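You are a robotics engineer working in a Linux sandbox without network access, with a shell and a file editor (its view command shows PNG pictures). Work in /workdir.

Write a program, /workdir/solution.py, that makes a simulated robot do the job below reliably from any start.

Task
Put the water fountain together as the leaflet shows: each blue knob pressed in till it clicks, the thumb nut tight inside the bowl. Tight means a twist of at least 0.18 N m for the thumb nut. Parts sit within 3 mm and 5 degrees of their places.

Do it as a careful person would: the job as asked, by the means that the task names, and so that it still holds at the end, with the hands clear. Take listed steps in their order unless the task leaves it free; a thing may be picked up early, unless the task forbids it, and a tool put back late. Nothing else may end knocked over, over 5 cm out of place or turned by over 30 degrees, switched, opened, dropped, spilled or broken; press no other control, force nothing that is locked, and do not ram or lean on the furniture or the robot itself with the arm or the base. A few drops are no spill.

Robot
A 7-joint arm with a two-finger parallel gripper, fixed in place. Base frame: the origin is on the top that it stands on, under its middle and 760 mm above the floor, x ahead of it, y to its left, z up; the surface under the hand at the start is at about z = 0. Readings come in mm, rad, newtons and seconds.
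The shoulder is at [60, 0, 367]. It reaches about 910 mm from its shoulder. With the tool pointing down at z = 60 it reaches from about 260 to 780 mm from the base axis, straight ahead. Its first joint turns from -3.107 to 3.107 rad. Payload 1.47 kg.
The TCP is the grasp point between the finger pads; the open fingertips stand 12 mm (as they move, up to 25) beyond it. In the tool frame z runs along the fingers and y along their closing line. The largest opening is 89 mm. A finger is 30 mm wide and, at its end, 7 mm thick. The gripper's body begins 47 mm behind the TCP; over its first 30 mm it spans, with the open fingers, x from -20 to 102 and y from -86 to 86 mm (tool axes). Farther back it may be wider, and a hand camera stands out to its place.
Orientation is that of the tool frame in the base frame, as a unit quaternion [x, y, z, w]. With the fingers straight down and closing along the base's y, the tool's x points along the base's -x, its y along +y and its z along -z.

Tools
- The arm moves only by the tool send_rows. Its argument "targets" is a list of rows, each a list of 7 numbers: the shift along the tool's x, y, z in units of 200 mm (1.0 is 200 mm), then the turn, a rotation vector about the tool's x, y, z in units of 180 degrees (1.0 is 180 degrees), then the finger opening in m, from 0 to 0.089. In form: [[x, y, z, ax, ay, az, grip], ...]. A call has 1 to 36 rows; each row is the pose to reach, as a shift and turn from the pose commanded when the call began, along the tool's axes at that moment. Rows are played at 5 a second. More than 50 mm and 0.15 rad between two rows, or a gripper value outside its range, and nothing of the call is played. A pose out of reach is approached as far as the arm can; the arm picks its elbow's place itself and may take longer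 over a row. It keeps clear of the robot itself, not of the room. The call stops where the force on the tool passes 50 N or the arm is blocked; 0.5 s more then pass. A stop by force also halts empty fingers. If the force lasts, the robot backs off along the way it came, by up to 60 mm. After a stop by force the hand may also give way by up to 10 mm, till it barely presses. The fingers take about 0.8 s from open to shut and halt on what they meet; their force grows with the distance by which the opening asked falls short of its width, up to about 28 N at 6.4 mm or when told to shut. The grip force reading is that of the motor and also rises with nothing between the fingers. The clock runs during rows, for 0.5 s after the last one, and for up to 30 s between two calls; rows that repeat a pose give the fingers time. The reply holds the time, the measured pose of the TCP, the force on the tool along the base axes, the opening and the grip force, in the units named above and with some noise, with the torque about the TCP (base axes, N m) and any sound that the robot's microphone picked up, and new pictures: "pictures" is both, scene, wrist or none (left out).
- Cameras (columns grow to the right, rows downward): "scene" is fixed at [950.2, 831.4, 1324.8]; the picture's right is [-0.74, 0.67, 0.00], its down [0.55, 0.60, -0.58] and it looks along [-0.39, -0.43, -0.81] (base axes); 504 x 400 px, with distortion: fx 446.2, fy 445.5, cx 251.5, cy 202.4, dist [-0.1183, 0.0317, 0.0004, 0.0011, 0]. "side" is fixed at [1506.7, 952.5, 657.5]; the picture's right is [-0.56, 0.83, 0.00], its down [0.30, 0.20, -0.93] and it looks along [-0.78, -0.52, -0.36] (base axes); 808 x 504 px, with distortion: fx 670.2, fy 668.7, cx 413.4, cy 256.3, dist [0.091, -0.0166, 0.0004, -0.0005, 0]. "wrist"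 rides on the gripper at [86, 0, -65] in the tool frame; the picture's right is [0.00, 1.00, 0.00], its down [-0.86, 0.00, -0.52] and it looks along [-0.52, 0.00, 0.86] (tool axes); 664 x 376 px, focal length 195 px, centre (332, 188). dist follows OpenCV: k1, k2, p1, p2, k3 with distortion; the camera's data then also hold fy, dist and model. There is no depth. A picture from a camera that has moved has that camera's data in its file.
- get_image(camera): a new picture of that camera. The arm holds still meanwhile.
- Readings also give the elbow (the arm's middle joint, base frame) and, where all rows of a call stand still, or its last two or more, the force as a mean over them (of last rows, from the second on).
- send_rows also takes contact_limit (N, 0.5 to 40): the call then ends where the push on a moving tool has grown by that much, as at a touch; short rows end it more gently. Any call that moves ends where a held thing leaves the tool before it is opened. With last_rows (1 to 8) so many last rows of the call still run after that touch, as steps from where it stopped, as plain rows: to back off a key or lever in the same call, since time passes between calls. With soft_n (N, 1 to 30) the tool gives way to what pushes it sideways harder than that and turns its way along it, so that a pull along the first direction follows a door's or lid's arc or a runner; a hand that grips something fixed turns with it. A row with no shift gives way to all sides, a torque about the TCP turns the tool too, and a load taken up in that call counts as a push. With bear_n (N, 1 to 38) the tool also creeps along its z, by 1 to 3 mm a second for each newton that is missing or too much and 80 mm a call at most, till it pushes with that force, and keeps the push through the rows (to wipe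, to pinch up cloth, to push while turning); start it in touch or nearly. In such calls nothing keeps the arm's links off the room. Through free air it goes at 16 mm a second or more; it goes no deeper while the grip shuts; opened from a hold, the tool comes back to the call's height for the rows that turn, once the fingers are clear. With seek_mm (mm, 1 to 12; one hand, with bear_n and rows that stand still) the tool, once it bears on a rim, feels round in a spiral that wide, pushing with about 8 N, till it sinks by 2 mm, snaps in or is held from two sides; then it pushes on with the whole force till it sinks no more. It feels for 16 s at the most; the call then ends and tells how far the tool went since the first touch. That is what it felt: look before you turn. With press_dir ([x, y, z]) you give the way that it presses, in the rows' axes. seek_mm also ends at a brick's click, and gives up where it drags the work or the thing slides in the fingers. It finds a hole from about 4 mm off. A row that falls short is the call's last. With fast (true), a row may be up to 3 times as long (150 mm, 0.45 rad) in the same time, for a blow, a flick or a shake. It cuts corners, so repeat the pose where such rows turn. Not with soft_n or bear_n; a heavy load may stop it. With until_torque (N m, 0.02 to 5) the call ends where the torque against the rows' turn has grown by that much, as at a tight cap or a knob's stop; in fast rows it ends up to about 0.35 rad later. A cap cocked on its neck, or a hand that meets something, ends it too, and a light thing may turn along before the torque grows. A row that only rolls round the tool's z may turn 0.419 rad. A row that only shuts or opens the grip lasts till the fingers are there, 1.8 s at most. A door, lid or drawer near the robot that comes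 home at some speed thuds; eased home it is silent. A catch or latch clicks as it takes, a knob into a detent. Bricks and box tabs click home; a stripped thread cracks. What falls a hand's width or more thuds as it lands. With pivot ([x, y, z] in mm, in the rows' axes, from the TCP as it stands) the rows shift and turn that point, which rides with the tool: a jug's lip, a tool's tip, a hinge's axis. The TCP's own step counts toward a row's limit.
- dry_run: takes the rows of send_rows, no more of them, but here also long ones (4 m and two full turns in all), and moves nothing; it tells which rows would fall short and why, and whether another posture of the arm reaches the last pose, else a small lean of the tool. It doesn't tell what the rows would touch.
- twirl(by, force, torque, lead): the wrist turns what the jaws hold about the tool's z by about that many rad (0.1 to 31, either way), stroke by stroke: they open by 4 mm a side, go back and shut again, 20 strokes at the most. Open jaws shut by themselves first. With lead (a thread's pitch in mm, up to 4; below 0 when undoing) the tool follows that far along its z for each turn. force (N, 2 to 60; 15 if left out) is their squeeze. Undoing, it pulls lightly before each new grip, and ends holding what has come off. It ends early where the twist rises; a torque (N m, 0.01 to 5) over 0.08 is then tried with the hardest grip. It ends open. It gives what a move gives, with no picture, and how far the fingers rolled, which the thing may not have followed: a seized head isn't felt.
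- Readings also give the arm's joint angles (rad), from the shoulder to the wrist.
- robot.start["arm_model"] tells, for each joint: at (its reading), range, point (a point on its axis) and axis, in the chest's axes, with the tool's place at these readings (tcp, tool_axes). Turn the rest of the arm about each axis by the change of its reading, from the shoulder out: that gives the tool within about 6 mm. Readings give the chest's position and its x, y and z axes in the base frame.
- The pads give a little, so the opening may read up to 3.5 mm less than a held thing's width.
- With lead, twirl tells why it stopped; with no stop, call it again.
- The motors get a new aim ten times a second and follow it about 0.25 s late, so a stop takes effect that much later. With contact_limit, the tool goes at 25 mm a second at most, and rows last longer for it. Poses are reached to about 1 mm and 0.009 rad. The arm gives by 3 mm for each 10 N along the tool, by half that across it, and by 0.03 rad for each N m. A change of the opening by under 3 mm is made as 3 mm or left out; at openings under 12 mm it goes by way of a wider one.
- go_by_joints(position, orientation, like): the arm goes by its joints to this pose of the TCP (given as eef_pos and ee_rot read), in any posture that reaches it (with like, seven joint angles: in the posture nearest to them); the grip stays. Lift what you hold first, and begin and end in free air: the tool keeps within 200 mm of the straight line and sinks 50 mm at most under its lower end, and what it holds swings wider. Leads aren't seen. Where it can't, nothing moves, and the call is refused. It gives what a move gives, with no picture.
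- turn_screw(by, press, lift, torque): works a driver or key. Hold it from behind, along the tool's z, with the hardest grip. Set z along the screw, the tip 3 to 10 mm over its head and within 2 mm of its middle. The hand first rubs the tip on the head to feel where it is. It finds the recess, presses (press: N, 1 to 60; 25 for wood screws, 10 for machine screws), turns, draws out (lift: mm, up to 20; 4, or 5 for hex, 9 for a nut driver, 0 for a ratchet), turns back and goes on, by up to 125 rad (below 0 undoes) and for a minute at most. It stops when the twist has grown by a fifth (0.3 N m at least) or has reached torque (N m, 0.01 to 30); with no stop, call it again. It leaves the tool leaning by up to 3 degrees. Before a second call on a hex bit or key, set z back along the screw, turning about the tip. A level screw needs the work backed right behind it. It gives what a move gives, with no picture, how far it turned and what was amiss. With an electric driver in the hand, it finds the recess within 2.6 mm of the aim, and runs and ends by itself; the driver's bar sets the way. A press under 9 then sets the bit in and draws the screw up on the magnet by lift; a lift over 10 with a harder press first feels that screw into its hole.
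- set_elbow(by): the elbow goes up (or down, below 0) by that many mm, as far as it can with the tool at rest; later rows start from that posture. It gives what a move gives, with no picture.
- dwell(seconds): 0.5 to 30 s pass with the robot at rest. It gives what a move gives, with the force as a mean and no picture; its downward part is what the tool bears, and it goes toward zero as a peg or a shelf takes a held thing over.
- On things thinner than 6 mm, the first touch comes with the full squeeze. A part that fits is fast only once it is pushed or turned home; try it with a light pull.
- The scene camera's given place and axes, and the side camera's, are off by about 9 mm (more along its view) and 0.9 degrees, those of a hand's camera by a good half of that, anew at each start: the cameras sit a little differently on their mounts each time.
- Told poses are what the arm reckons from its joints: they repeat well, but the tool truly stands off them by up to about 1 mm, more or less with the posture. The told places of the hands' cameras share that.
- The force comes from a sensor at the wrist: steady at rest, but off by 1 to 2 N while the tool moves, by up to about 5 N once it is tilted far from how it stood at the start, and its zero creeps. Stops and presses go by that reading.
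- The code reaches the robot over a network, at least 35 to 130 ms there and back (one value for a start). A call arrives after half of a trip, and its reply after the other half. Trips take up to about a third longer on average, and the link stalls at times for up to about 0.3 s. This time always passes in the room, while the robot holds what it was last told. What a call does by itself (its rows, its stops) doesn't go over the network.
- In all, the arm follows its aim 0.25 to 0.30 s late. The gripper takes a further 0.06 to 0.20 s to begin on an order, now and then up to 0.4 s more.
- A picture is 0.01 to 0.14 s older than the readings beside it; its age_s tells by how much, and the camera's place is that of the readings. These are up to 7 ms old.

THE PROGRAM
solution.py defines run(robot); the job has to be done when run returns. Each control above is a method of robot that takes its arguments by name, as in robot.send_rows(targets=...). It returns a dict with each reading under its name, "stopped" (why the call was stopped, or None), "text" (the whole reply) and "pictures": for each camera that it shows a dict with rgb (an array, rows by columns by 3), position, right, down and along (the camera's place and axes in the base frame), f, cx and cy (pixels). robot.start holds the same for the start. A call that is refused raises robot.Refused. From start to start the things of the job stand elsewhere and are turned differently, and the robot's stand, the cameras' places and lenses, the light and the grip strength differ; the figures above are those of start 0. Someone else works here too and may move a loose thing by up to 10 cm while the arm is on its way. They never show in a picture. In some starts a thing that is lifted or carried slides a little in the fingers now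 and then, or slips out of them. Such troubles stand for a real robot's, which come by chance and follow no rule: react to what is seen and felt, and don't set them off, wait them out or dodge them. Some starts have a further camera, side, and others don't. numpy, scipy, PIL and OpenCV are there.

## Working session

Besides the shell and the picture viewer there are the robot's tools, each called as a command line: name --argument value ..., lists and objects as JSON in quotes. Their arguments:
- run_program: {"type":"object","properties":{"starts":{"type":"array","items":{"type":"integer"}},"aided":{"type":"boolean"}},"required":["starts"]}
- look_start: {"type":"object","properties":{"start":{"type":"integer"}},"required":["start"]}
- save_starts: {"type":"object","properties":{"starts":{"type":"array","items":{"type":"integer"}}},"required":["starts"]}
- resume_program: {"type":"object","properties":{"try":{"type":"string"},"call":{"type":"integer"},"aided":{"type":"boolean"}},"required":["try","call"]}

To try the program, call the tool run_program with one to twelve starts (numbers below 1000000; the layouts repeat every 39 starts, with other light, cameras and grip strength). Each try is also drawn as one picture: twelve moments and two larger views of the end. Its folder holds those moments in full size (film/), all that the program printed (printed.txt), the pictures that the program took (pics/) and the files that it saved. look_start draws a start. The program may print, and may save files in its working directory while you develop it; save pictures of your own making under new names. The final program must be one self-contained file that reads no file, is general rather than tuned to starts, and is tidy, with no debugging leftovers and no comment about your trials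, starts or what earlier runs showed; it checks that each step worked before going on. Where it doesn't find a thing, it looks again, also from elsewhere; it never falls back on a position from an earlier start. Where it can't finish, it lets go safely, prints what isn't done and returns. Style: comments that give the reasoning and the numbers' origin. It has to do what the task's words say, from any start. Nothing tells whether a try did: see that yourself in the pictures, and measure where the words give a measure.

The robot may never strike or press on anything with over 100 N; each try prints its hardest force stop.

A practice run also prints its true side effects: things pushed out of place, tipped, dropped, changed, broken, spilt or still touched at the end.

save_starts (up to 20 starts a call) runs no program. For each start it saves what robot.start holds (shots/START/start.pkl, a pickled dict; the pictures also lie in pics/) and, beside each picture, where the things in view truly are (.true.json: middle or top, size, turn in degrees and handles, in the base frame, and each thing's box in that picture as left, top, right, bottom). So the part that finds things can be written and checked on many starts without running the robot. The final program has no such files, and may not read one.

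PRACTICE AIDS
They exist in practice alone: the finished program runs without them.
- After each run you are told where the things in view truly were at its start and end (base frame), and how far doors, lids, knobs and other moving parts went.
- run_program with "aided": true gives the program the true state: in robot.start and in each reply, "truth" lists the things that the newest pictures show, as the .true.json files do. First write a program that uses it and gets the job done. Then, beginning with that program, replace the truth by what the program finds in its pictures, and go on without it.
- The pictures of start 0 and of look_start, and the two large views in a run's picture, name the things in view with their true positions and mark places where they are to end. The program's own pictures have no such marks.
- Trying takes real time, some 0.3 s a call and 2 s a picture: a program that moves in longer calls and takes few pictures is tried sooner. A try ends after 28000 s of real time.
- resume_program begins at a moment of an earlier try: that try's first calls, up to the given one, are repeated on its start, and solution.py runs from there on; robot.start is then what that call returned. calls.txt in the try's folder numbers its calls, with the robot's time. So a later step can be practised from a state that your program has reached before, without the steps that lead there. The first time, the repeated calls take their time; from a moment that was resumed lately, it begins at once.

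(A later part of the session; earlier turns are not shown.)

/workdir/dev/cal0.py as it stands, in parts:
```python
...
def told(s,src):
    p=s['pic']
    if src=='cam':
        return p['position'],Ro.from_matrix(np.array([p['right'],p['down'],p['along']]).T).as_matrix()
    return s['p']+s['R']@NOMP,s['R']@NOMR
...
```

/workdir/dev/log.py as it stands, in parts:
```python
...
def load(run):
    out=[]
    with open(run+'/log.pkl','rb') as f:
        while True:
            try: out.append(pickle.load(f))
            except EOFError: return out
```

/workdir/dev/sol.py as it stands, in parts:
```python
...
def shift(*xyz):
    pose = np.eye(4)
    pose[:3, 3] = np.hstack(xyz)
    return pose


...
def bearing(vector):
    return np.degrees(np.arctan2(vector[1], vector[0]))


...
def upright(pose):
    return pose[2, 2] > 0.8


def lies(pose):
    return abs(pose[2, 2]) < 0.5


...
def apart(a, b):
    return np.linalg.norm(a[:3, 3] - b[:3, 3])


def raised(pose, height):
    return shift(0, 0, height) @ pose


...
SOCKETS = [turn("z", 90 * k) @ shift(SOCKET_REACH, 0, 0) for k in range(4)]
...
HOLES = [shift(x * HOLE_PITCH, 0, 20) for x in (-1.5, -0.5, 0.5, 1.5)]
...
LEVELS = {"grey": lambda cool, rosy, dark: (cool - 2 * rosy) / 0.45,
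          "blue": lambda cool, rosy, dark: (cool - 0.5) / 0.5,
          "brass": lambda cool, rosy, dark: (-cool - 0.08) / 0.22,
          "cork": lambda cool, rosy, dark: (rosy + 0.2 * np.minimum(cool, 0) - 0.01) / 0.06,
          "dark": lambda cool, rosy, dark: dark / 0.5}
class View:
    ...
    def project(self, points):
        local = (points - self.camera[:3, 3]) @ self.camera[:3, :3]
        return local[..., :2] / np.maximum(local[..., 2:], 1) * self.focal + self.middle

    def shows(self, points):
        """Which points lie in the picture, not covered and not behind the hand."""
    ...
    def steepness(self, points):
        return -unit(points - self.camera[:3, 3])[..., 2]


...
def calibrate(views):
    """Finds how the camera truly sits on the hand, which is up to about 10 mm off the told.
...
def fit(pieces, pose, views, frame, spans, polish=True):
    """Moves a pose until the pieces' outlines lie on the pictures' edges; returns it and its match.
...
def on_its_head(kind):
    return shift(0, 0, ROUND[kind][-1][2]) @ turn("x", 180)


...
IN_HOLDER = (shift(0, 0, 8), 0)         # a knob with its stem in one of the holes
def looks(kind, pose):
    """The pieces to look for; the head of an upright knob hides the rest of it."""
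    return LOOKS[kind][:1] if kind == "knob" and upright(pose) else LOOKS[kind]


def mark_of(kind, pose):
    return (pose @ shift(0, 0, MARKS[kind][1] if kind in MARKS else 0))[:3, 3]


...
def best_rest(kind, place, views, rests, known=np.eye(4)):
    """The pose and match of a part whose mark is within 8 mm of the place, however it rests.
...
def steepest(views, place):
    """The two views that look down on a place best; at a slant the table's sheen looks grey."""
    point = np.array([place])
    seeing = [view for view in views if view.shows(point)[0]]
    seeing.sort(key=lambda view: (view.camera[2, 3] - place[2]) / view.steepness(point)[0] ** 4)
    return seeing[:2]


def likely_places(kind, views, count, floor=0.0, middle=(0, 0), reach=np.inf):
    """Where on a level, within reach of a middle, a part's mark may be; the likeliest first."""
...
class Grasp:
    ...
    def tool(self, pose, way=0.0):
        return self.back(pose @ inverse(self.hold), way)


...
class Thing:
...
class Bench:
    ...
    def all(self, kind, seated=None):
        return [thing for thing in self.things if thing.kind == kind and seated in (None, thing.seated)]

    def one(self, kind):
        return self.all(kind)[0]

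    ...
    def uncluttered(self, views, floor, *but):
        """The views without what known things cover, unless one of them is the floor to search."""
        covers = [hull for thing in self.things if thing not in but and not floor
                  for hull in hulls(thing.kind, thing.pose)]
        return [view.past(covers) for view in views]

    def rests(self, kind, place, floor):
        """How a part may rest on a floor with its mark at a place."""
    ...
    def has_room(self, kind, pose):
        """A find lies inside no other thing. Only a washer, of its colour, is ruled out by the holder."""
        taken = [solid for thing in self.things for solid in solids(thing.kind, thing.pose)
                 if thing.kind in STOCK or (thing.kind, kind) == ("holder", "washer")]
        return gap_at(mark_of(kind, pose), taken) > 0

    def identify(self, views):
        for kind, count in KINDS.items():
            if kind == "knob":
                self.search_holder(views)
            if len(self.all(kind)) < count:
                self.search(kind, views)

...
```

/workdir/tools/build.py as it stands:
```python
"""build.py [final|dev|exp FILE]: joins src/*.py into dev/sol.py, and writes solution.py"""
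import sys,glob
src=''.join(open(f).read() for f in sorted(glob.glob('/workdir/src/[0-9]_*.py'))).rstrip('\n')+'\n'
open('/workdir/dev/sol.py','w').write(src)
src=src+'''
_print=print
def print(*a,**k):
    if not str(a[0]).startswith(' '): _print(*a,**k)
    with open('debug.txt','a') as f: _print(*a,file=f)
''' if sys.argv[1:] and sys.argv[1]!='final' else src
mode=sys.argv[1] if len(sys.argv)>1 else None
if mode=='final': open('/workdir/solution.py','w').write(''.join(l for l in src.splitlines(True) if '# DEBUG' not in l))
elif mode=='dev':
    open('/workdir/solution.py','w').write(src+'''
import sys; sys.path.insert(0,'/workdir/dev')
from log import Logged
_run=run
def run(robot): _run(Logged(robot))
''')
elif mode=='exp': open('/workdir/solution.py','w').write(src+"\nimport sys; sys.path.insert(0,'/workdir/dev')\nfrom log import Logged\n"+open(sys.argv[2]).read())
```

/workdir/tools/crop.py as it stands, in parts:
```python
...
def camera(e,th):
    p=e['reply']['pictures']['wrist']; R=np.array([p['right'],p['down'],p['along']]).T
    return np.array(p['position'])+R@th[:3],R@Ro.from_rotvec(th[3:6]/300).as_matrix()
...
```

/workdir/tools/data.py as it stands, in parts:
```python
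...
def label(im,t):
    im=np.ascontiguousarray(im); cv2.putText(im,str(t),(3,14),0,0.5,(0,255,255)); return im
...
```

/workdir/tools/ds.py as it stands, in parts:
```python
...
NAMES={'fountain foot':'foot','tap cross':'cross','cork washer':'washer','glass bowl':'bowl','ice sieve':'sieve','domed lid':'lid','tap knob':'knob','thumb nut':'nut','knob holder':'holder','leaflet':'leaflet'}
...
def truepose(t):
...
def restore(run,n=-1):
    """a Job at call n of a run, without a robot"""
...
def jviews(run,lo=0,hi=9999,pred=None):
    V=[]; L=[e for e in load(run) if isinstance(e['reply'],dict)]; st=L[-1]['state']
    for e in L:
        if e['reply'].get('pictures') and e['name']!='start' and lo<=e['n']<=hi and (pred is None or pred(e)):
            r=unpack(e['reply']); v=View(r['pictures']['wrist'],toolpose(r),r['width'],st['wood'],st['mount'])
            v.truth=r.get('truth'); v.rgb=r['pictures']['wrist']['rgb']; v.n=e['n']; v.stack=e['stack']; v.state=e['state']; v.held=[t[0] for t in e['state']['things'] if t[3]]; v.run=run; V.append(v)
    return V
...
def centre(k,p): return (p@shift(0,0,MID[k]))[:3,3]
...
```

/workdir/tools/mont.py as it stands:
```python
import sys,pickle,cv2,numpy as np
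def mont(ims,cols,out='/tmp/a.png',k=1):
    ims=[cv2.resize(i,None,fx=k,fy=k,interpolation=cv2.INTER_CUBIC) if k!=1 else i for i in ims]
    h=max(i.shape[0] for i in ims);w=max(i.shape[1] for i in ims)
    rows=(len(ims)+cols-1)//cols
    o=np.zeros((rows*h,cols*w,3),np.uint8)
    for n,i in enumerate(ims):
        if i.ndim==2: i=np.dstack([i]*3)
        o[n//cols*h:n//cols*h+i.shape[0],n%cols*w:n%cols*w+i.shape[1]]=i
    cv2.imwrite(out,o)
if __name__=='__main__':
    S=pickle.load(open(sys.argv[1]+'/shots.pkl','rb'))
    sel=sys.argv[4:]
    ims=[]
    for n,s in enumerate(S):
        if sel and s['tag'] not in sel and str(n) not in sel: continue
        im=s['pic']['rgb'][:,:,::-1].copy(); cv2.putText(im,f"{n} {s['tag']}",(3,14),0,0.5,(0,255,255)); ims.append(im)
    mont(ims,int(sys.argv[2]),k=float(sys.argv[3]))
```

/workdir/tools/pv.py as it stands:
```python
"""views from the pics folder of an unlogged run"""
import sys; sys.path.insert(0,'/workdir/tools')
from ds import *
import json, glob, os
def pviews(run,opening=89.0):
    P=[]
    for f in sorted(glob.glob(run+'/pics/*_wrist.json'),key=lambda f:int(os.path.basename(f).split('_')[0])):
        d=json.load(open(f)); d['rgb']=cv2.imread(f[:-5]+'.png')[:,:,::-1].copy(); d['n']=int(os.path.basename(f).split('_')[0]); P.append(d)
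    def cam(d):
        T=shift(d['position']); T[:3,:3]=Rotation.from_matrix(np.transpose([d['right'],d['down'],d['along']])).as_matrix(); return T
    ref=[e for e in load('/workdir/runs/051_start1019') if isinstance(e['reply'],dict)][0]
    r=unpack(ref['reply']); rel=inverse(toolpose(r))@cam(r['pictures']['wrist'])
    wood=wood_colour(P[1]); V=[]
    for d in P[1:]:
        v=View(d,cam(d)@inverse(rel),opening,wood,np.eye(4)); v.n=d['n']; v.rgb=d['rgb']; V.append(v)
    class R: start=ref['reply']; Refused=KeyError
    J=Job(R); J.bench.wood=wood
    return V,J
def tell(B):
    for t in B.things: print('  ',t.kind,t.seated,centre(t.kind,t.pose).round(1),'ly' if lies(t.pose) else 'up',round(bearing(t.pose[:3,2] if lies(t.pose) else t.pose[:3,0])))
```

View /tmp/o.png

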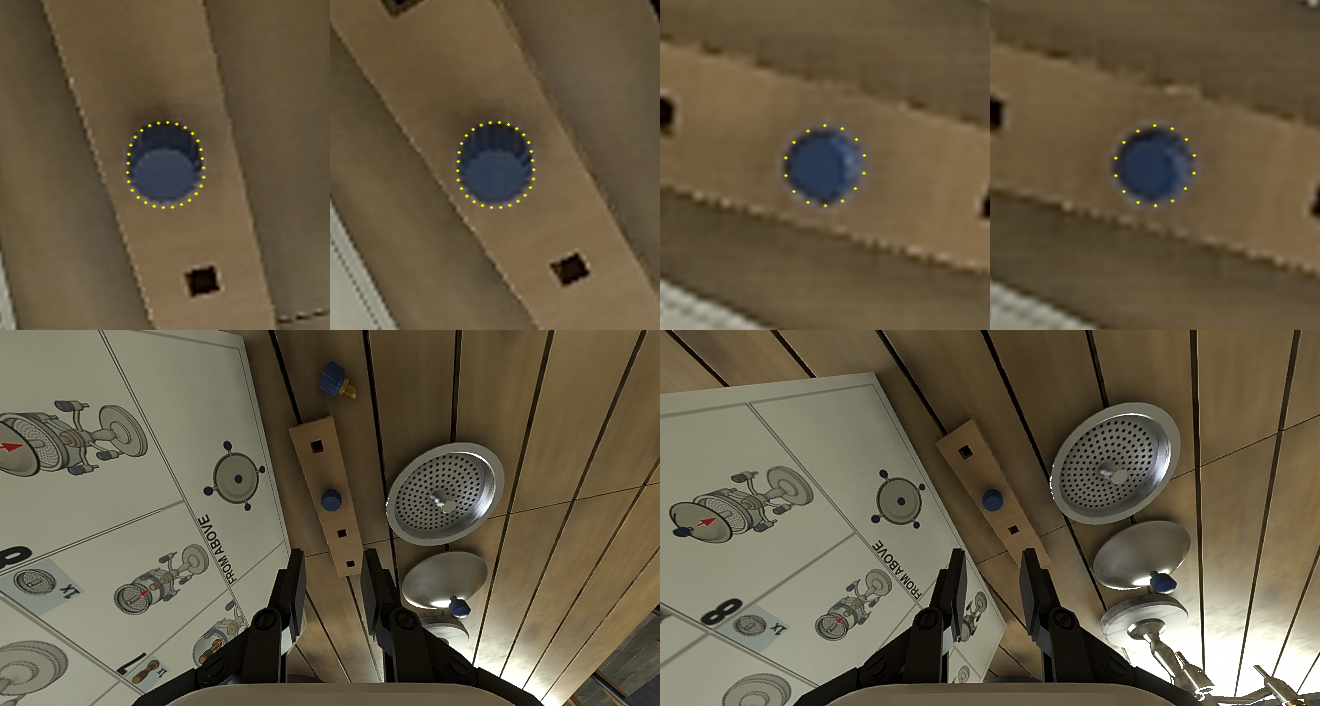

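```bash
cd /workdir && cat > /tmp/a.py <<'E'
import sys; sys.path.insert(0,'/workdir/tools')
from pv import *
V,J=pviews('/workdir/runs/050_start1019'); B=J.bench
print('wood',B.wood.round(3))
B.mount=calibrate(V[:10]); pickle.dump(B.mount,open('/tmp/m1019.pkl','wb'))
for v in V: v.camera=v.told@B.mount
for i in (16,45,0,38):
    v=V[i]; u=v.project(np.array([[260.2,568.5,33.]]))[0].round().astype(int)
    print(i,'p70',np.percentile(v.rgb.astype(float).sum(2),70))
    for d in range(-16,17,2): print('  ',d,v.rgb[u[1]+d,u[0]],round(float(v.cool[u[1]+d,u[0]]),2),round(float(v.hues[1][u[1]+d,u[0]]),2))
    if i==45: break
E
python /tmp/a.py; ls runs/*/log.pkl | wc -l; ls -d runs/*/pics | wc -l; ls shots | wc -l; df -h /workdir | tail -1; nproc
```

```text
wood [0.42 0.35 0.23]
16 p70 365.0
   -16 [54 41 22] -0.16 0.07
   -14 [47 35 20] -0.13 0.07
   -12 [35 27 19] 0.02 0.04
   -10 [20 19 22] 0.36 -0.06
   -8 [17 20 25] 0.5 -0.14
   -6 [16 19 26] 0.57 -0.14
   -4 [26 31 40] 0.64 -0.17
   -2 [35 41 54] 0.71 -0.19
   0 [33 41 54] 0.73 -0.21
   2 [31 39 52] 0.74 -0.21
   4 [32 39 52] 0.74 -0.2
   6 [31 37 51] 0.75 -0.2
   8 [32 40 53] 0.74 -0.21
   10 [31 35 46] 0.62 -0.15
   12 [86 74 61] 0.2 -0.02
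   14 [88 69 44] -0.05 0.04
   16 [91 72 45] -0.06 0.04
45 p70 377.0
   -16 [61 48 28] -0.11 0.05
   -14 [56 43 26] -0.09 0.06
   -12 [46 38 28] 0.05 0.01
   -10 [17 17 20] 0.36 -0.06
   -8 [15 16 23] 0.52 -0.11
   -6 [14 17 24] 0.58 -0.14
   -4 [16 21 32] 0.69 -0.18
   -2 [30 37 51] 0.75 -0.2
   0 [29 37 52] 0.78 -0.21
   2 [29 37 53] 0.79 -0.22
   4 [30 38 53] 0.77 -0.21
   6 [31 39 54] 0.77 -0.21
   8 [31 38 53] 0.76 -0.2
   10 [30 33 45] 0.63 -0.14
   12 [86 72 59] 0.19 -0.01
   14 [89 71 45] -0.05 0.04
   16 [91 71 45] -0.06 0.05
120
9
39
/dev/vda        252G  5.1G   77G   7% /
2
```

```bash
cd /workdir && cat tools/data.py | head -40; cat > /tmp/b.py <<'E'
import sys; sys.path.insert(0,'/workdir/tools')
from ds import *
out={}
for f in sorted(glob.glob('/workdir/runs/0[2-5]*/log.pkl')):
    run=os.path.dirname(f); s=int(run.split('start')[1])
    if s in out: continue
    try:
        L=[e for e in load(run) if isinstance(e['reply'],dict)]
        if not L[-1].get('state') or L[-1]['state']['wood'] is None: continue
        V=jviews(run,pred=lambda e:e['stack'] and e['state'] and ('take' in e['stack'] or 'tour' in e['stack']))
    except Exception as x: continue
    T=[v for v in V if 'tour' in v.stack][:6]; H=[v for v in V if 'take' in v.stack]
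    if len(T)<6 or not H or not T[0].truth: continue
    def at(vs,name,dz):
        o=[]
        for v in vs:
            for t in v.truth or []:
                if NAMES[t['name']]==name and t['centre'][2]<60:
                    p=np.array([t['centre']],float)
                    if name=='knob': p=mark_of('knob',truepose(t))[None]
                    p=p+[0,0,dz]
                    if v.shows(p)[0] and v.steepness(p)[0]>.8:
                        u=v.project(p)[0].round().astype(int); o.append(np.median(v.cool[u[1]-1:u[1]+2,u[0]-1:u[0]+2]))
        return np.array(o or [np.nan])
    kt,kh,lid=at(T,'knob',4),at(H,'knob',4),at(T+H,'lid',26)
    out[s]=(run,)
    print(run[-13:],L[-1]['state']['wood'].round(2),'knob tour',np.percentile(kt,[10,50,90]).round(2),'hover',np.percentile(kh,[10,50,90]).round(2),'lid',np.median(lid).round(2),'sieve',np.median(at(T+H,'sieve',0)).round(2),'leaf',np.median(at(T+H,'leaflet',0)).round(2),flush=True)
E
timeout 570 python /tmp/b.py
```

```text
import sys,glob,cv2,numpy as np
sys.path[:0]=['/workdir/dev','/workdir/tools']
from log import load,unpack
from mont import mont
np.set_printoptions(precision=2,suppress=True,linewidth=220)
def shots(run):
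    out=[]
    for e in load(run):
        if isinstance(e['reply'],dict) and e['reply'].get('pictures') and e['name']!='start':
            e['reply']=unpack(e['reply']); out.append(e)
    return out
def label(im,t):
    im=np.ascontiguousarray(im); cv2.putText(im,str(t),(3,14),0,0.5,(0,255,255)); return im
if __name__=='__main__':
    S=shots(sys.argv[1]); sel=[int(v) for v in sys.argv[4:]] or range(len(S))
    mont([label(S[i]['reply']['pictures']['wrist']['rgb'][:,:,::-1],f"{i} #{S[i]['n']} {S[i]['tag'] or '.'.join(S[i]['stack'][1:4])}") for i in sel],int(sys.argv[2]),k=float(sys.argv[3]))
/022_start199 [0.44 0.34 0.21] knob tour [0.33 1.05 1.1 ] hover [0.11 0.89 1.13] lid 1.13 sieve 0.37 leaf nan
/022_start200 [0.44 0.35 0.21] knob tour [0.94 1.05 1.08] hover [0.65 0.99 1.04] lid 1.14 sieve 0.36 leaf nan
/022_start205 [0.44 0.34 0.22] knob tour [0.44 1.01 1.13] hover [0.47 0.89 1.11] lid 1.14 sieve 0.4 leaf nan
/022_start206 [0.43 0.35 0.22] knob tour [1.06 1.08 1.09] hover [0.34 1.1  1.17] lid 1.14 sieve 0.32 leaf nan
/022_start209 [0.44 0.34 0.21] knob tour [0.98 1.02 1.08] hover [0.61 0.97 1.14] lid 0.99 sieve 0.4 leaf nan
/023_start211 [0.44 0.35 0.22] knob tour [0.89 0.91 1.  ] hover [0.87 1.08 1.15] lid 1.07 sieve 0.37 leaf nan
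/023_start212 [0.43 0.35 0.22] knob tour [0.92 1.01 1.12] hover [0.79 1.03 1.16] lid 1.03 sieve 0.35 leaf nan
/024_start214 [0.44 0.35 0.22] knob tour [1.02 1.1  1.17] hover [0.38 1.11 1.17] lid 1.16 sieve 0.39 leaf nan
/024_start215 [0.42 0.35 0.23] knob tour [0.99 1.05 1.07] hover [1.03 1.11 1.17] lid 1.15 sieve 0.38 leaf nan
/024_start216 [0.42 0.34 0.24] knob tour [0.92 0.96 1.03] hover [0.5  0.94 1.09] lid 1.11 sieve 0.36 leaf nan
/025_start234 [0.43 0.35 0.22] knob tour [0.95 1.02 1.11] hover [0.02 0.99 1.11] lid 1.04 sieve 0.34 leaf nan
/025_start241 [0.43 0.34 0.23] knob tour [0.95 1.04 1.1 ] hover [0.9  1.08 1.17] lid 1.17 sieve 0.38 leaf nan
/025_start242 [0.43 0.34 0.23] knob tour [0.94 1.01 1.09] hover [0.56 1.02 1.13] lid 1.06 sieve 0.39 leaf nan
/025_start249 [0.44 0.34 0.22] knob tour [0.93 0.97 1.01] hover [0.81 0.92 1.04] lid 1.12 sieve 0.44 leaf nan
/026_start250 [0.44 0.34 0.21] knob tour [0.86 0.98 1.03] hover [0.59 0.9  1.08] lid 1.14 sieve 0.37 leaf nan
/026_start251 [0.46 0.35 0.2 ] knob tour [1.07 1.18 1.22] hover [0.57 1.01 1.18] lid 1.1 sieve 0.3 leaf nan
/026_start252 [0.43 0.35 0.23] knob tour [0.89 0.96 0.99] hover [0.43 0.94 1.04] lid 1.04 sieve 0.36 leaf nan
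/026_start253 [0.43 0.35 0.22] knob tour [0.98 1.02 1.08] hover [0.52 1.01 1.08] lid 1.07 sieve 0.38 leaf nan
/026_start255 [0.44 0.35 0.21] knob tour [0.99 1.02 1.07] hover [0.63 1.01 1.11] lid 1.15 sieve 0.35 leaf nan
/027_start264 [0.44 0.35 0.21] knob tour [1.01 1.09 1.18] hover [0.14 1.02 1.15] lid 1.07 sieve 0.37 leaf nan
/027_start265 [0.45 0.34 0.21] knob tour [0.98 1.02 1.07] hover [0.94 1.01 1.08] lid 1.09 sieve 0.34 leaf nan
/027_start266 [0.42 0.35 0.23] knob tour [0.95 0.99 1.07] hover [0.56 1.02 1.11] lid 1.13 sieve 0.37 leaf nan
/027_start268 [0.44 0.34 0.22] knob tour [0.25 0.95 1.05] hover [0.1  0.71 1.09] lid 1.14 sieve 0.42 leaf nan
/027_start274 [0.44 0.34 0.21] knob tour [0.94 1.02 1.09] hover [0.79 1.07 1.13] lid 1.12 sieve 0.39 leaf nan
/028_start267 [0.44 0.34 0.22] knob tour [0.97 1.02 1.1 ] hover [0.95 1.07 1.13] lid 1.16 sieve 0.34 leaf nan
/028_start269 [0.44 0.34 0.22] knob tour [0.92 1.04 1.1 ] hover [0.1  1.   1.14] lid 1.15 sieve 0.34 leaf nan
/028_start270 [0.41 0.35 0.24] knob tour [0.89 0.97 1.  ] hover [0.31 0.95 1.07] lid 1.03 sieve 0.34 leaf nan
/028_start271 [0.46 0.34 0.19] knob tour [1.03 1.07 1.12] hover [0.9  1.1  1.17] lid 1.18 sieve 0.38 leaf nan
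/028_start272 [0.45 0.34 0.21] knob tour [0.91 0.93 0.98] hover [0.92 0.99 1.12] lid 1.03 sieve 0.31 leaf nan
/029_start276 [0.43 0.35 0.23] knob tour [0.97 1.04 1.1 ] hover [0.98 1.05 1.17] lid 1.12 sieve 0.36 leaf nan
/029_start295 [0.43 0.34 0.22] knob tour [1.15 1.22 1.31] hover [0.74 1.24 1.31] lid 1.27 sieve 0.41 leaf nan
/030_start300 [0.45 0.34 0.21] knob tour [1.06 1.14 1.16] hover [0.31 1.02 1.22] lid 1.18 sieve 0.34 leaf nan
/030_start301 [0.42 0.35 0.23] knob tour [0.96 1.04 1.09] hover [0.59 0.94 1.05] lid 1.05 sieve 0.34 leaf nan
/030_start302 [0.44 0.34 0.21] knob tour [0.23 0.98 1.08] hover [0.36 1.01 1.13] lid 1.16 sieve 0.37 leaf nan
/030_start304 [0.43 0.34 0.22] knob tour [0.96 1.04 1.06] hover [0.93 1.03 1.09] lid 1.03 sieve 0.36 leaf nan
/031_start312 [0.44 0.35 0.22] knob tour [0.94 0.99 1.04] hover [0.3  0.95 1.13] lid 1.08 sieve 0.34 leaf nan
/031_start313 [0.43 0.35 0.22] knob tour [1.05 1.08 1.09] hover [1.   1.11 1.2 ] lid 1.1 sieve 0.39 leaf nan
/031_start314 [0.43 0.34 0.23] knob tour [0.96 1.06 1.15] hover [0.91 1.09 1.19] lid 1.16 sieve 0.37 leaf nan
/031_start316 [0.42 0.35 0.23] knob tour [0.33 0.99 1.08] hover [-0.06  0.49  1.07] lid 1.13 sieve 0.34 leaf nan
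/031_start317 [0.42 0.35 0.23] knob tour [0.94 1.06 1.09] hover [0.46 0.96 1.07] lid 1.06 sieve 0.35 leaf nan
/031_start318 [0.46 0.34 0.2 ] knob tour [1.07 1.11 1.15] hover [1.   1.14 1.22] lid 1.24 sieve 0.4 leaf nan
/039_start399 [0.42 0.34 0.24] knob tour [0.96 1.   1.04] hover [0.59 0.84 1.08] lid 1.11 sieve 0.38 leaf nan
/039_start402 [0.43 0.34 0.23] knob tour [0.86 0.99 1.02] hover [0.84 0.96 1.05] lid 0.97 sieve 0.31 leaf nan
/039_start403 [0.43 0.35 0.23] knob tour [1.01 1.05 1.09] hover [1.01 1.07 1.13] lid 1.1 sieve 0.37 leaf nan
/039_start404 [0.44 0.34 0.22] knob tour [0.94 1.03 1.05] hover [0.65 1.04 1.17] lid 1.08 sieve 0.38 leaf nan
/040_start401 [0.43 0.35 0.22] knob tour [nan nan nan] hover [nan nan nan] lid 1.12 sieve 0.31 leaf nan
/041_start410 [0.44 0.34 0.22] knob tour [0.95 1.03 1.08] hover [0.95 1.08 1.13] lid 1.15 sieve 0.39 leaf nan
/041_start413 [0.46 0.34 0.2 ] knob tour [0.95 1.08 1.12] hover [0.76 0.99 1.15] lid 1.17 sieve 0.41 leaf nan
/041_start414 [0.43 0.34 0.23] knob tour [0.83 0.9  0.99] hover [0.45 0.75 1.05] lid 1.09 sieve 0.36 leaf nan
/041_start415 [0.42 0.35 0.23] knob tour [0.9  0.99 1.04] hover [0.72 0.95 1.1 ] lid 1.07 sieve 0.39 leaf nan
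/041_start416 [0.43 0.35 0.22] knob tour [0.99 1.01 1.12] hover [0.59 1.   1.1 ] lid 1.14 sieve 0.36 leaf nan
/041_start440 [0.43 0.34 0.23] knob tour [1.   1.07 1.1 ] hover [0.83 1.03 1.09] lid 1.11 sieve 0.35 leaf nan
/042_start445 [0.43 0.34 0.23] knob tour [0.94 1.   1.04] hover [0.83 1.06 1.13] lid 1.13 sieve 0.37 leaf nan
/042_start446 [0.43 0.35 0.22] knob tour [0.97 1.06 1.12] hover [0.21 0.37 1.11] lid 1.14 sieve 0.36 leaf nan
/042_start447 [0.44 0.34 0.21] knob tour [0.97 1.01 1.07] hover [0.51 1.05 1.12] lid 1.14 sieve 0.36 leaf nan
/042_start448 [0.44 0.35 0.21] knob tour [1.02 1.12 1.23] hover [0.55 1.08 1.13] lid 1.09 sieve 0.39 leaf nan
/042_start450 [0.43 0.35 0.22] knob tour [1.01 1.04 1.07] hover [0.76 1.01 1.09] lid 1.11 sieve 0.36 leaf nan
/044_start451 [0.41 0.35 0.24] knob tour [0.91 1.   1.03] hover [-0.18  0.98  1.07] lid 1.08 sieve 0.36 leaf nan
/044_start452 [0.42 0.35 0.23] knob tour [0.88 1.03 1.11] hover [0.89 1.   1.12] lid 1.17 sieve 0.39 leaf nan
/044_start453 [0.46 0.34 0.2 ] knob tour [0.94 0.98 1.08] hover [0.42 0.96 1.06] lid 1.07 sieve 0.39 leaf nan
/044_start454 [0.43 0.34 0.22] knob tour [0.76 0.98 1.02] hover [0.4  0.94 1.1 ] lid 1.01 sieve 0.39 leaf nan
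/044_start455 [0.45 0.34 0.21] knob tour [0.9  0.99 1.09] hover [0.72 1.02 1.14] lid 1.21 sieve 0.35 leaf nan
/046_start457 [0.43 0.34 0.22] knob tour [0.9  0.97 1.03] hover [0.38 0.88 1.05] lid 1.01 sieve 0.34 leaf nan
/046_start460 [0.42 0.35 0.24] knob tour [0.86 0.95 1.02] hover [0.39 0.99 1.06] lid 1.05 sieve 0.38 leaf nan
/046_start461 [0.43 0.34 0.23] knob tour [0.96 1.04 1.09] hover [0.5  1.07 1.11] lid 1.06 sieve 0.38 leaf nan
/046_start462 [0.44 0.34 0.22] knob tour [0.98 1.05 1.1 ] hover [0.95 1.04 1.12] lid 1.14 sieve 0.33 leaf nan
/046_start463 [0.42 0.35 0.23] knob tour [0.37 0.94 1.05] hover [0.02 0.77 1.07] lid 1.07 sieve 0.34 leaf nan
/046_start496 [0.41 0.35 0.24] knob tour [0.89 0.96 1.05] hover [0.26 0.82 1.17] lid 1.03 sieve 0.37 leaf nan
048_start1012 [0.44 0.34 0.22] knob tour [1.01 1.02 1.06] hover [0.89 1.09 1.15] lid 1.13 sieve 0.39 leaf nan
/048_start470 [0.46 0.34 0.2 ] knob tour [1.   1.1  1.15] hover [0.96 1.16 1.27] lid 1.14 sieve 0.32 leaf nan
/048_start471 [0.43 0.35 0.23] knob tour [0.91 1.06 1.09] hover [0.16 0.98 1.17] lid 1.11 sieve 0.37 leaf nan
051_start1017 [0.46 0.34 0.2 ] knob tour [0.96 1.01 1.07] hover [0.95 1.12 1.24] lid 1.19 sieve 0.41 leaf nan
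051_start1019 [0.42 0.35 0.23] knob tour [0.86 0.98 1.02] hover [0.49 0.81 1.06] lid 0.97 sieve 0.31 leaf nan
```

```bash
cd /workdir && cat > /tmp/c.py <<'E'
import sys; sys.path.insert(0,'/workdir/tools')
from ds import *
VAR={'A':lambda c,r,d:(c-.5)/.5,'B':lambda c,r,d:(c-.4)/.4,'C':lambda c,r,d:(c-.4)/.3,'D':lambda c,r,d:(c*(1+.6*np.clip(d,0,1))-.5)/.5,'E':lambda c,r,d:(c-.45)/.3}
part=int(sys.argv[1]); seen=set(); R=[]
files=[]
for f in sorted(glob.glob('/workdir/runs/0[2-5]*/log.pkl'))[::-1]:
    s=int(os.path.dirname(f).split('start')[1])
    if s not in seen: seen.add(s); files.append(f)
for f in files[part::2]:
    run=os.path.dirname(f)
    try: V=jviews(run,pred=lambda e:e['stack'] and e['state'] and 'take' in e['stack'] and 'glance' not in e['stack'])
    except Exception as x: continue
    for v in V:
        if not v.truth or v.tool[2,3]<100: continue
        for t in v.truth:
            if NAMES[t['name']]!='knob' or t['centre'][2]>40: continue
            p=truepose(t)
            if 45<t['tilt']<135: pass
            elif t['tilt']>135: p=shift(t['centre'][:2],0)@on_its_head('knob')
            m=mark_of('knob',p)[None]
            if not v.shows(m)[0] or np.linalg.norm(m[0,:2]-v.tool[:2,3])>70: continue
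            bel=[q for k,q,s,h in v.state['things'] if k=='knob' and np.linalg.norm(mark_of('knob',q)-m[0])<8]
            if not bel: continue
            row=[]
            for name,fn in VAR.items():
                sol.LEVELS['blue']=fn; v.shares={}
                q,s=fit(looks('knob',bel[0]),bel[0],[v],shift(m[0]),(3,3,0,0,0,10 if lies(bel[0]) else 0)); row+=[s,*(centre('knob',q)-t['centre'])[:2]]
            R.append((run[-13:],v.n,'ly' if lies(bel[0]) else 'up',np.array(row).reshape(-1,3)))
pickle.dump(R,open(f'/tmp/c{part}.pkl','wb'))
E
(timeout 560 python /tmp/c.py 0 & timeout 560 python /tmp/c.py 1; wait); cat > /tmp/d.py <<'E'
import pickle,numpy as np
np.set_printoptions(precision=2,suppress=True,linewidth=200)
R=pickle.load(open('/tmp/c0.pkl','rb'))+pickle.load(open('/tmp/c1.pkl','rb'))
for k in ('ly','up'):
    S=np.array([r[3] for r in R if r[2]==k]); print(k,len(S)); print(np.percentile(S[:,:,0],[0,3,10,50,90],axis=0)); print('err',np.percentile(np.linalg.norm(S[:,:,1:],axis=2),[50,95],axis=0))
E
python /tmp/d.py
```

```text
ly 422
[[0.1  0.13 0.13 0.13 0.13]
 [0.22 0.29 0.31 0.26 0.29]
 [0.27 0.35 0.38 0.3  0.35]
 [0.38 0.46 0.49 0.42 0.47]
 [0.47 0.55 0.57 0.52 0.55]]
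err [[0.9  0.88 0.88 0.9  0.89]
 [2.47 2.5  2.5  2.47 2.49]]
up 18
[[0.07 0.19 0.21 0.13 0.18]
 [0.07 0.19 0.23 0.15 0.18]
 [0.08 0.2  0.25 0.16 0.19]
 [0.17 0.31 0.37 0.27 0.31]
 [0.3  0.39 0.43 0.38 0.39]]
err [[0.96 0.93 0.98 0.81 0.94]
 [1.61 1.71 1.76 1.59 1.71]]
```

```bash
cd /workdir && cat > /tmp/e.py <<'E'
import sys; sys.path.insert(0,'/workdir/tools')
from ds import *
VAR={'A':lambda c,r,d:(c-.5)/.5,'C':lambda c,r,d:(c-.4)/.3}
part=int(sys.argv[1]); seen=set(); R=[]; files=[]; t0=time.time()
for f in sorted(glob.glob('/workdir/runs/0[2-5]*/log.pkl'))[::-1]:
    s=int(os.path.dirname(f).split('start')[1])
    if s not in seen: seen.add(s); files.append(f)
for f in files[part::2]:
    run=os.path.dirname(f)
    if time.time()-t0>500: break
    try: V=jviews(run,hi=45,pred=lambda e:e['stack'] and e['state'] and 'tour' in e['stack'])[:6]
    except Exception as x: continue
    if len(V)<6 or not V[0].truth: continue
    L=[e for e in load(run) if isinstance(e['reply'],dict) and e['state'] and 'take' in e['stack']]
    J=restore(run,L[0]['n']); B=J.bench
    known=B.all('knob'); lid=B.one('lid'); rest=[t for t in B.things if t.kind!='knob']
    for name,fn in VAR.items():
        sol.LEVELS['blue']=fn
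        for v in V: v.shares={}
        B.things=rest
        vs=B.uncluttered(V,0)
        for place in likely_places('knob',vs,9):
            p,s=best_rest('knob',place[:2],steepest(vs,place),B.rests('knob',place,0))
            if B.has_room('knob',p): R.append((run[-13:],name,'knob',min(np.linalg.norm(mark_of('knob',p)-mark_of('knob',k.pose)) for k in known)<14,s,centre('knob',p).round(),lies(p)))
        for at in [(h.pose@hole)[:3,3] for h in B.all('holder') for hole in HOLES]:
            p,s=best_rest('knob',at[:2],steepest(vs,at),[IN_HOLDER]); R.append((run[-13:],name,'hole',min(np.linalg.norm(mark_of('knob',p)-mark_of('knob',k.pose)) for k in known)<14,s,centre('knob',p).round(),0))
        for place in likely_places('lid',V,4):
            p,s=best_rest('lid',place[:2],steepest(V,place),B.rests('lid',place,0)); R.append((run[-13:],name,'lid',apart(p,lid.pose)<14,s,centre('lid',p).round(),apart(p,lid.pose)))
pickle.dump(R,open(f'/tmp/e{part}.pkl','wb'))
E
(timeout 570 python /tmp/e.py 0 & timeout 570 python /tmp/e.py 1; wait); cat > /tmp/f.py <<'E'
import pickle,numpy as np
np.set_printoptions(precision=2,suppress=True,linewidth=200)
R=pickle.load(open('/tmp/e0.pkl','rb'))+pickle.load(open('/tmp/e1.pkl','rb'))
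print(len({r[0] for r in R}),'runs')
for kind in ('knob','hole','lid'):
  for name in 'AC':
    for ok in (True,False):
        S=[r[4] for r in R if r[1:4]==(name,kind,ok)]
        print(kind,name,ok,len(S),np.percentile(S,[0,5,50,95,100]) if S else '')
for r in sorted([r for r in R if r[1:4]==('C','knob',False)],key=lambda r:-r[4])[:10]: print(r)
for name in 'AC': print(name,np.percentile([r[6] for r in R if r[1:4]==(name,'lid',True)],[50,95,100]))
E
python /tmp/f.py
```

```text
Traceback (most recent call last):
  File "/tmp/e.py", line 15, in <module>
    J=restore(run,L[0]['n']); B=J.bench
                  ~^^^
IndexError: list index out of range
Traceback (most recent call last):
  File "/tmp/e.py", line 15, in <module>
    J=restore(run,L[0]['n']); B=J.bench
                  ~^^^
IndexError: list index out of range
Traceback (most recent call last):
  File "/tmp/f.py", line 3, in <module>
    R=pickle.load(open('/tmp/e0.pkl','rb'))+pickle.load(open('/tmp/e1.pkl','rb'))
                  ~~~~^^^^^^^^^^^^^^^^^^^^
FileNotFoundError: [Errno 2] No such file or directory: '/tmp/e0.pkl'
```

```bash
cd /workdir && sed -i 's/^    J=restore(run,L\[0\]\[.n.\]); B=J.bench/    if not L: continue\n    J=restore(run,L[0]["n"]); B=J.bench\n    if not B.all("lid") or not B.all("knob"): continue/' /tmp/e.py && (timeout 570 python /tmp/e.py 0 & timeout 570 python /tmp/e.py 1; wait); python /tmp/f.py
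```

```text
72 runs
knob A True 284 [0.09 0.25 0.35 0.45 0.52]
knob A False 217 [0.   0.02 0.03 0.16 0.35]
knob C True 281 [0.29 0.36 0.47 0.57 0.68]
knob C False 367 [0.   0.03 0.05 0.11 0.58]
hole A True 10 [0.25 0.29 0.39 0.42 0.42]
hole A False 278 [0.   0.   0.   0.   0.35]
hole C True 10 [0.49 0.53 0.61 0.67 0.68]
hole C False 278 [0.   0.   0.   0.   0.58]
lid A True 72 [0.45 0.53 0.6  0.67 0.69]
lid A False 216 [-0.01  0.01  0.05  0.09  0.15]
lid C True 72 [0.5  0.56 0.63 0.69 0.7 ]
lid C False 216 [0.   0.04 0.08 0.11 0.16]
('/030_start301', 'C', 'knob', np.False_, np.float32(0.58477515), array([258., 350.,  25.]), np.False_)
('/026_start253', 'C', 'knob', np.False_, np.float32(0.5515932), array([243., 349.,  25.]), np.False_)
('/046_start496', 'C', 'knob', np.False_, np.float32(0.48496732), array([259., 350.,  25.]), np.False_)
('051_start1019', 'C', 'knob', np.False_, np.float32(0.23013234), array([257., 590.,  11.]), np.True_)
('/039_start403', 'C', 'knob', np.False_, np.float32(0.21964917), array([261., 466.,  11.]), np.True_)
('048_start1012', 'C', 'knob', np.False_, np.float32(0.210512), array([192., 433.,  11.]), np.True_)
('/028_start272', 'C', 'knob', np.False_, np.float32(0.17279412), array([ 764., -326.,   11.]), np.True_)
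('/040_start401', 'C', 'knob', np.False_, np.float32(0.17215592), array([392.,  37.,  11.]), np.True_)
('/040_start401', 'C', 'knob', np.False_, np.float32(0.17176226), array([340., 323.,  11.]), np.True_)
('/046_start457', 'C', 'knob', np.False_, np.float32(0.16813089), array([259., 337.,  11.]), np.True_)
A [0.77 1.72 2.61]
C [0.76 1.72 2.61]
```

```bash
cd /workdir && cat > /tmp/a.py <<'E'
import sys; sys.path.insert(0,'/workdir/tools')
from pv import *
V,J=pviews('/workdir/runs/050_start1019'); B=J.bench
B.mount=pickle.load(open('/tmp/m1019.pkl','rb'))
for v in V: v.camera=v.told@B.mount
B.identify(V[:10]); k=[t for t in B.all('knob') if upright(t.pose)][0]
base=[t for t in B.things if t.kind in('foot','leaflet')]
cross=Thing('cross',raised(B.one('foot').pose,99)); cross.seated=True; base.append(cross)
for s in (0,2,3):
    t=Thing('knob',raised(cross.pose@SOCKETS[s],26)); t.seated=True; base.append(t)
for n,lo in ((1,38),(2,47),(3,56),(4,64),(4,71)):
    B.things=list(base); B.refuted=[k]*n; B.identify(V[lo:lo+6]); print(n,[(centre('knob',t.pose).round(),lies(t.pose)) for t in B.all('knob',False)])
E
python /tmp/a.py; cat runs/050_start1017/printed.txt; cat > /tmp/a2.py <<'E'
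import sys; sys.path.insert(0,'/workdir/tools')
from pv import *
V,J=pviews('/workdir/runs/050_start1017'); B=J.bench
print([(i,*v.camera[:3,3].round().astype(int).tolist()) for i,v in enumerate(V) if 9<i<85])
E
python /tmp/a2.py
```

```text
1 [(array([260., 568.,  25.]), np.False_)]
2 [(array([260., 568.,  25.]), np.False_)]
3 [(array([260., 568.,  25.]), np.False_)]
4 [(array([259., 588.,  11.]), np.True_)]
4 [(array([245., 584.,  11.]), np.True_)]
With the knob: a part slipped out of the fingers.
With the knob: the fingers cannot get at the knob.
With the knob: the fingers cannot get at the knob.
The fountain is put together.
[(10, 436, -52, 217), (11, 436, -52, 148), (12, 392, 205, 294), (13, 391, 205, 212), (14, 391, 204, 241), (15, 329, 145, 319), (16, 192, 343, 234), (17, 254, 391, 234), (18, 254, 392, 164), (19, 330, 519, 430), (20, 399, 229, 430), (21, 400, -40, 430), (22, 320, -330, 430), (23, 640, -151, 290), (24, 641, 299, 290), (25, 329, 145, 319), (26, 202, 588, 234), (27, 260, 641, 233), (28, 262, 641, 164), (29, 535, 170, 116), (30, 329, 145, 319), (31, 327, 367, 226), (32, 298, 292, 226), (33, 294, 289, 156), (34, 329, 145, 318), (35, 216, 520, 203), (36, 266, 583, 203), (37, 266, 583, 134), (38, 368, -21, 73), (39, 328, 146, 318), (40, 304, 376, 239), (41, 268, 305, 239), (42, 329, 146, 321), (43, 330, 520, 430), (44, 401, 229, 430), (45, 401, -41, 429), (46, 320, -331, 430), (47, 640, -151, 290), (48, 640, 300, 290), (49, 329, 145, 319), (50, 332, 421, 226), (51, 292, 351, 226), (52, 290, 350, 156), (53, 427, 291, 101), (54, 329, 145, 319), (55, 322, 302, 238), (56, 253, 262, 238), (57, 329, 145, 319), (58, 152, 226, 275), (59, 208, 282, 214), (60, 329, 145, 318), (61, 331, 519, 429), (62, 400, 229, 430), (63, 401, -40, 429), (64, 320, -331, 430), (65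, 640, -151, 289), (66, 640, 299, 290), (67, 329, 146, 318), (68, 306, 302, 238), (69, 244, 253, 238), (70, 329, 146, 319), (71, 315, 299, 238), (72, 247, 258, 238), (73, 248, 259, 168), (74, 328, 146, 318), (75, 572, -208, 234), (76, 521, -146, 234), (77, 328, 145, 320), (78, 574, -132, 234), (79, 495, -120, 234), (80, 494, -119, 163), (81, 353, 176, 154), (82, 381, -396, 195), (83, 381, -396, 125), (84, 392, 204, 287)]
```

```bash
cd /workdir && cat > /tmp/a2.py <<'E'
import sys; sys.path.insert(0,'/workdir/tools')
from pv import *
V,J=pviews('/workdir/runs/050_start1017'); B=J.bench
B.mount=calibrate(V[:10])
for v in V: v.camera=v.told@B.mount
pickle.dump(B.mount,open('/tmp/m1017.pkl','wb'))
B.identify(V[:10]); tell(B)
base=[t for t in B.things if t.kind in('foot','leaflet')]
cross=Thing('cross',raised(B.one('foot').pose,99)); cross.seated=True; base.append(cross)
for lo in (19,43,61):
    B.things=list(base); B.identify(V[lo:lo+6]); print(lo,[(centre('knob',t.pose).round(),round(bearing(t.pose[:3,2]))) for t in B.all('knob',False)])
mont([label(V[i].rgb[:,:,::-1],i) for i in (41,56,59,72)],2,k=1)
E
python /tmp/a2.py; cat tools/mont.py
```

```text
   foot True [329.1 146.4  80. ] up 0
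   lid False [380.4 311.3  32.5] up 0
   cross False [348.8 -56.9  19. ] up -41
   bowl False [228.7 -62.5  37.5] up 0
   sieve False [335.4 474.1  16. ] up 0
   nut False [ 190.3 -306.6   15.5] ly 21
   holder False [209.9 489.1  10. ] up 90
   washer False [ 338.6 -321.5    4. ] up 0
   knob False [263.4 305.3  11.3] ly 150
   knob False [212.2 623.6  11.3] ly 140
   knob False [269.1 372.9  11.3] ly -53
   knob False [280.8 607.9  11.3] ly 75
   leaflet False [ 91.3 458.3  -0. ] up 70
19 [(array([261., 307.,  11.]), 159), (array([212., 623.,  11.]), 140), (array([276., 624.,  11.]), -47), (array([286., 205.,  11.]), 145)]
43 [(array([258., 372.,  11.]), 150), (array([283., -45.,  11.]), 36), (array([432., 102.,  11.]), -78), (array([431., 248.,  11.]), -78)]
61 [(array([433.,  87.,  11.]), 80), (array([430., 247.,  11.]), -76), (array([285., 205.,  11.]), 144)]
import sys,pickle,cv2,numpy as np
def mont(ims,cols,out='/tmp/a.png',k=1):
    ims=[cv2.resize(i,None,fx=k,fy=k,interpolation=cv2.INTER_CUBIC) if k!=1 else i for i in ims]
    h=max(i.shape[0] for i in ims);w=max(i.shape[1] for i in ims)
    rows=(len(ims)+cols-1)//cols
    o=np.zeros((rows*h,cols*w,3),np.uint8)
    for n,i in enumerate(ims):
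        if i.ndim==2: i=np.dstack([i]*3)
        o[n//cols*h:n//cols*h+i.shape[0],n%cols*w:n%cols*w+i.shape[1]]=i
    cv2.imwrite(out,o)
if __name__=='__main__':
    S=pickle.load(open(sys.argv[1]+'/shots.pkl','rb'))
    sel=sys.argv[4:]
    ims=[]
    for n,s in enumerate(S):
        if sel and s['tag'] not in sel and str(n) not in sel: continue
        im=s['pic']['rgb'][:,:,::-1].copy(); cv2.putText(im,f"{n} {s['tag']}",(3,14),0,0.5,(0,255,255)); ims.append(im)
    mont(ims,int(sys.argv[2]),k=float(sys.argv[3]))
```

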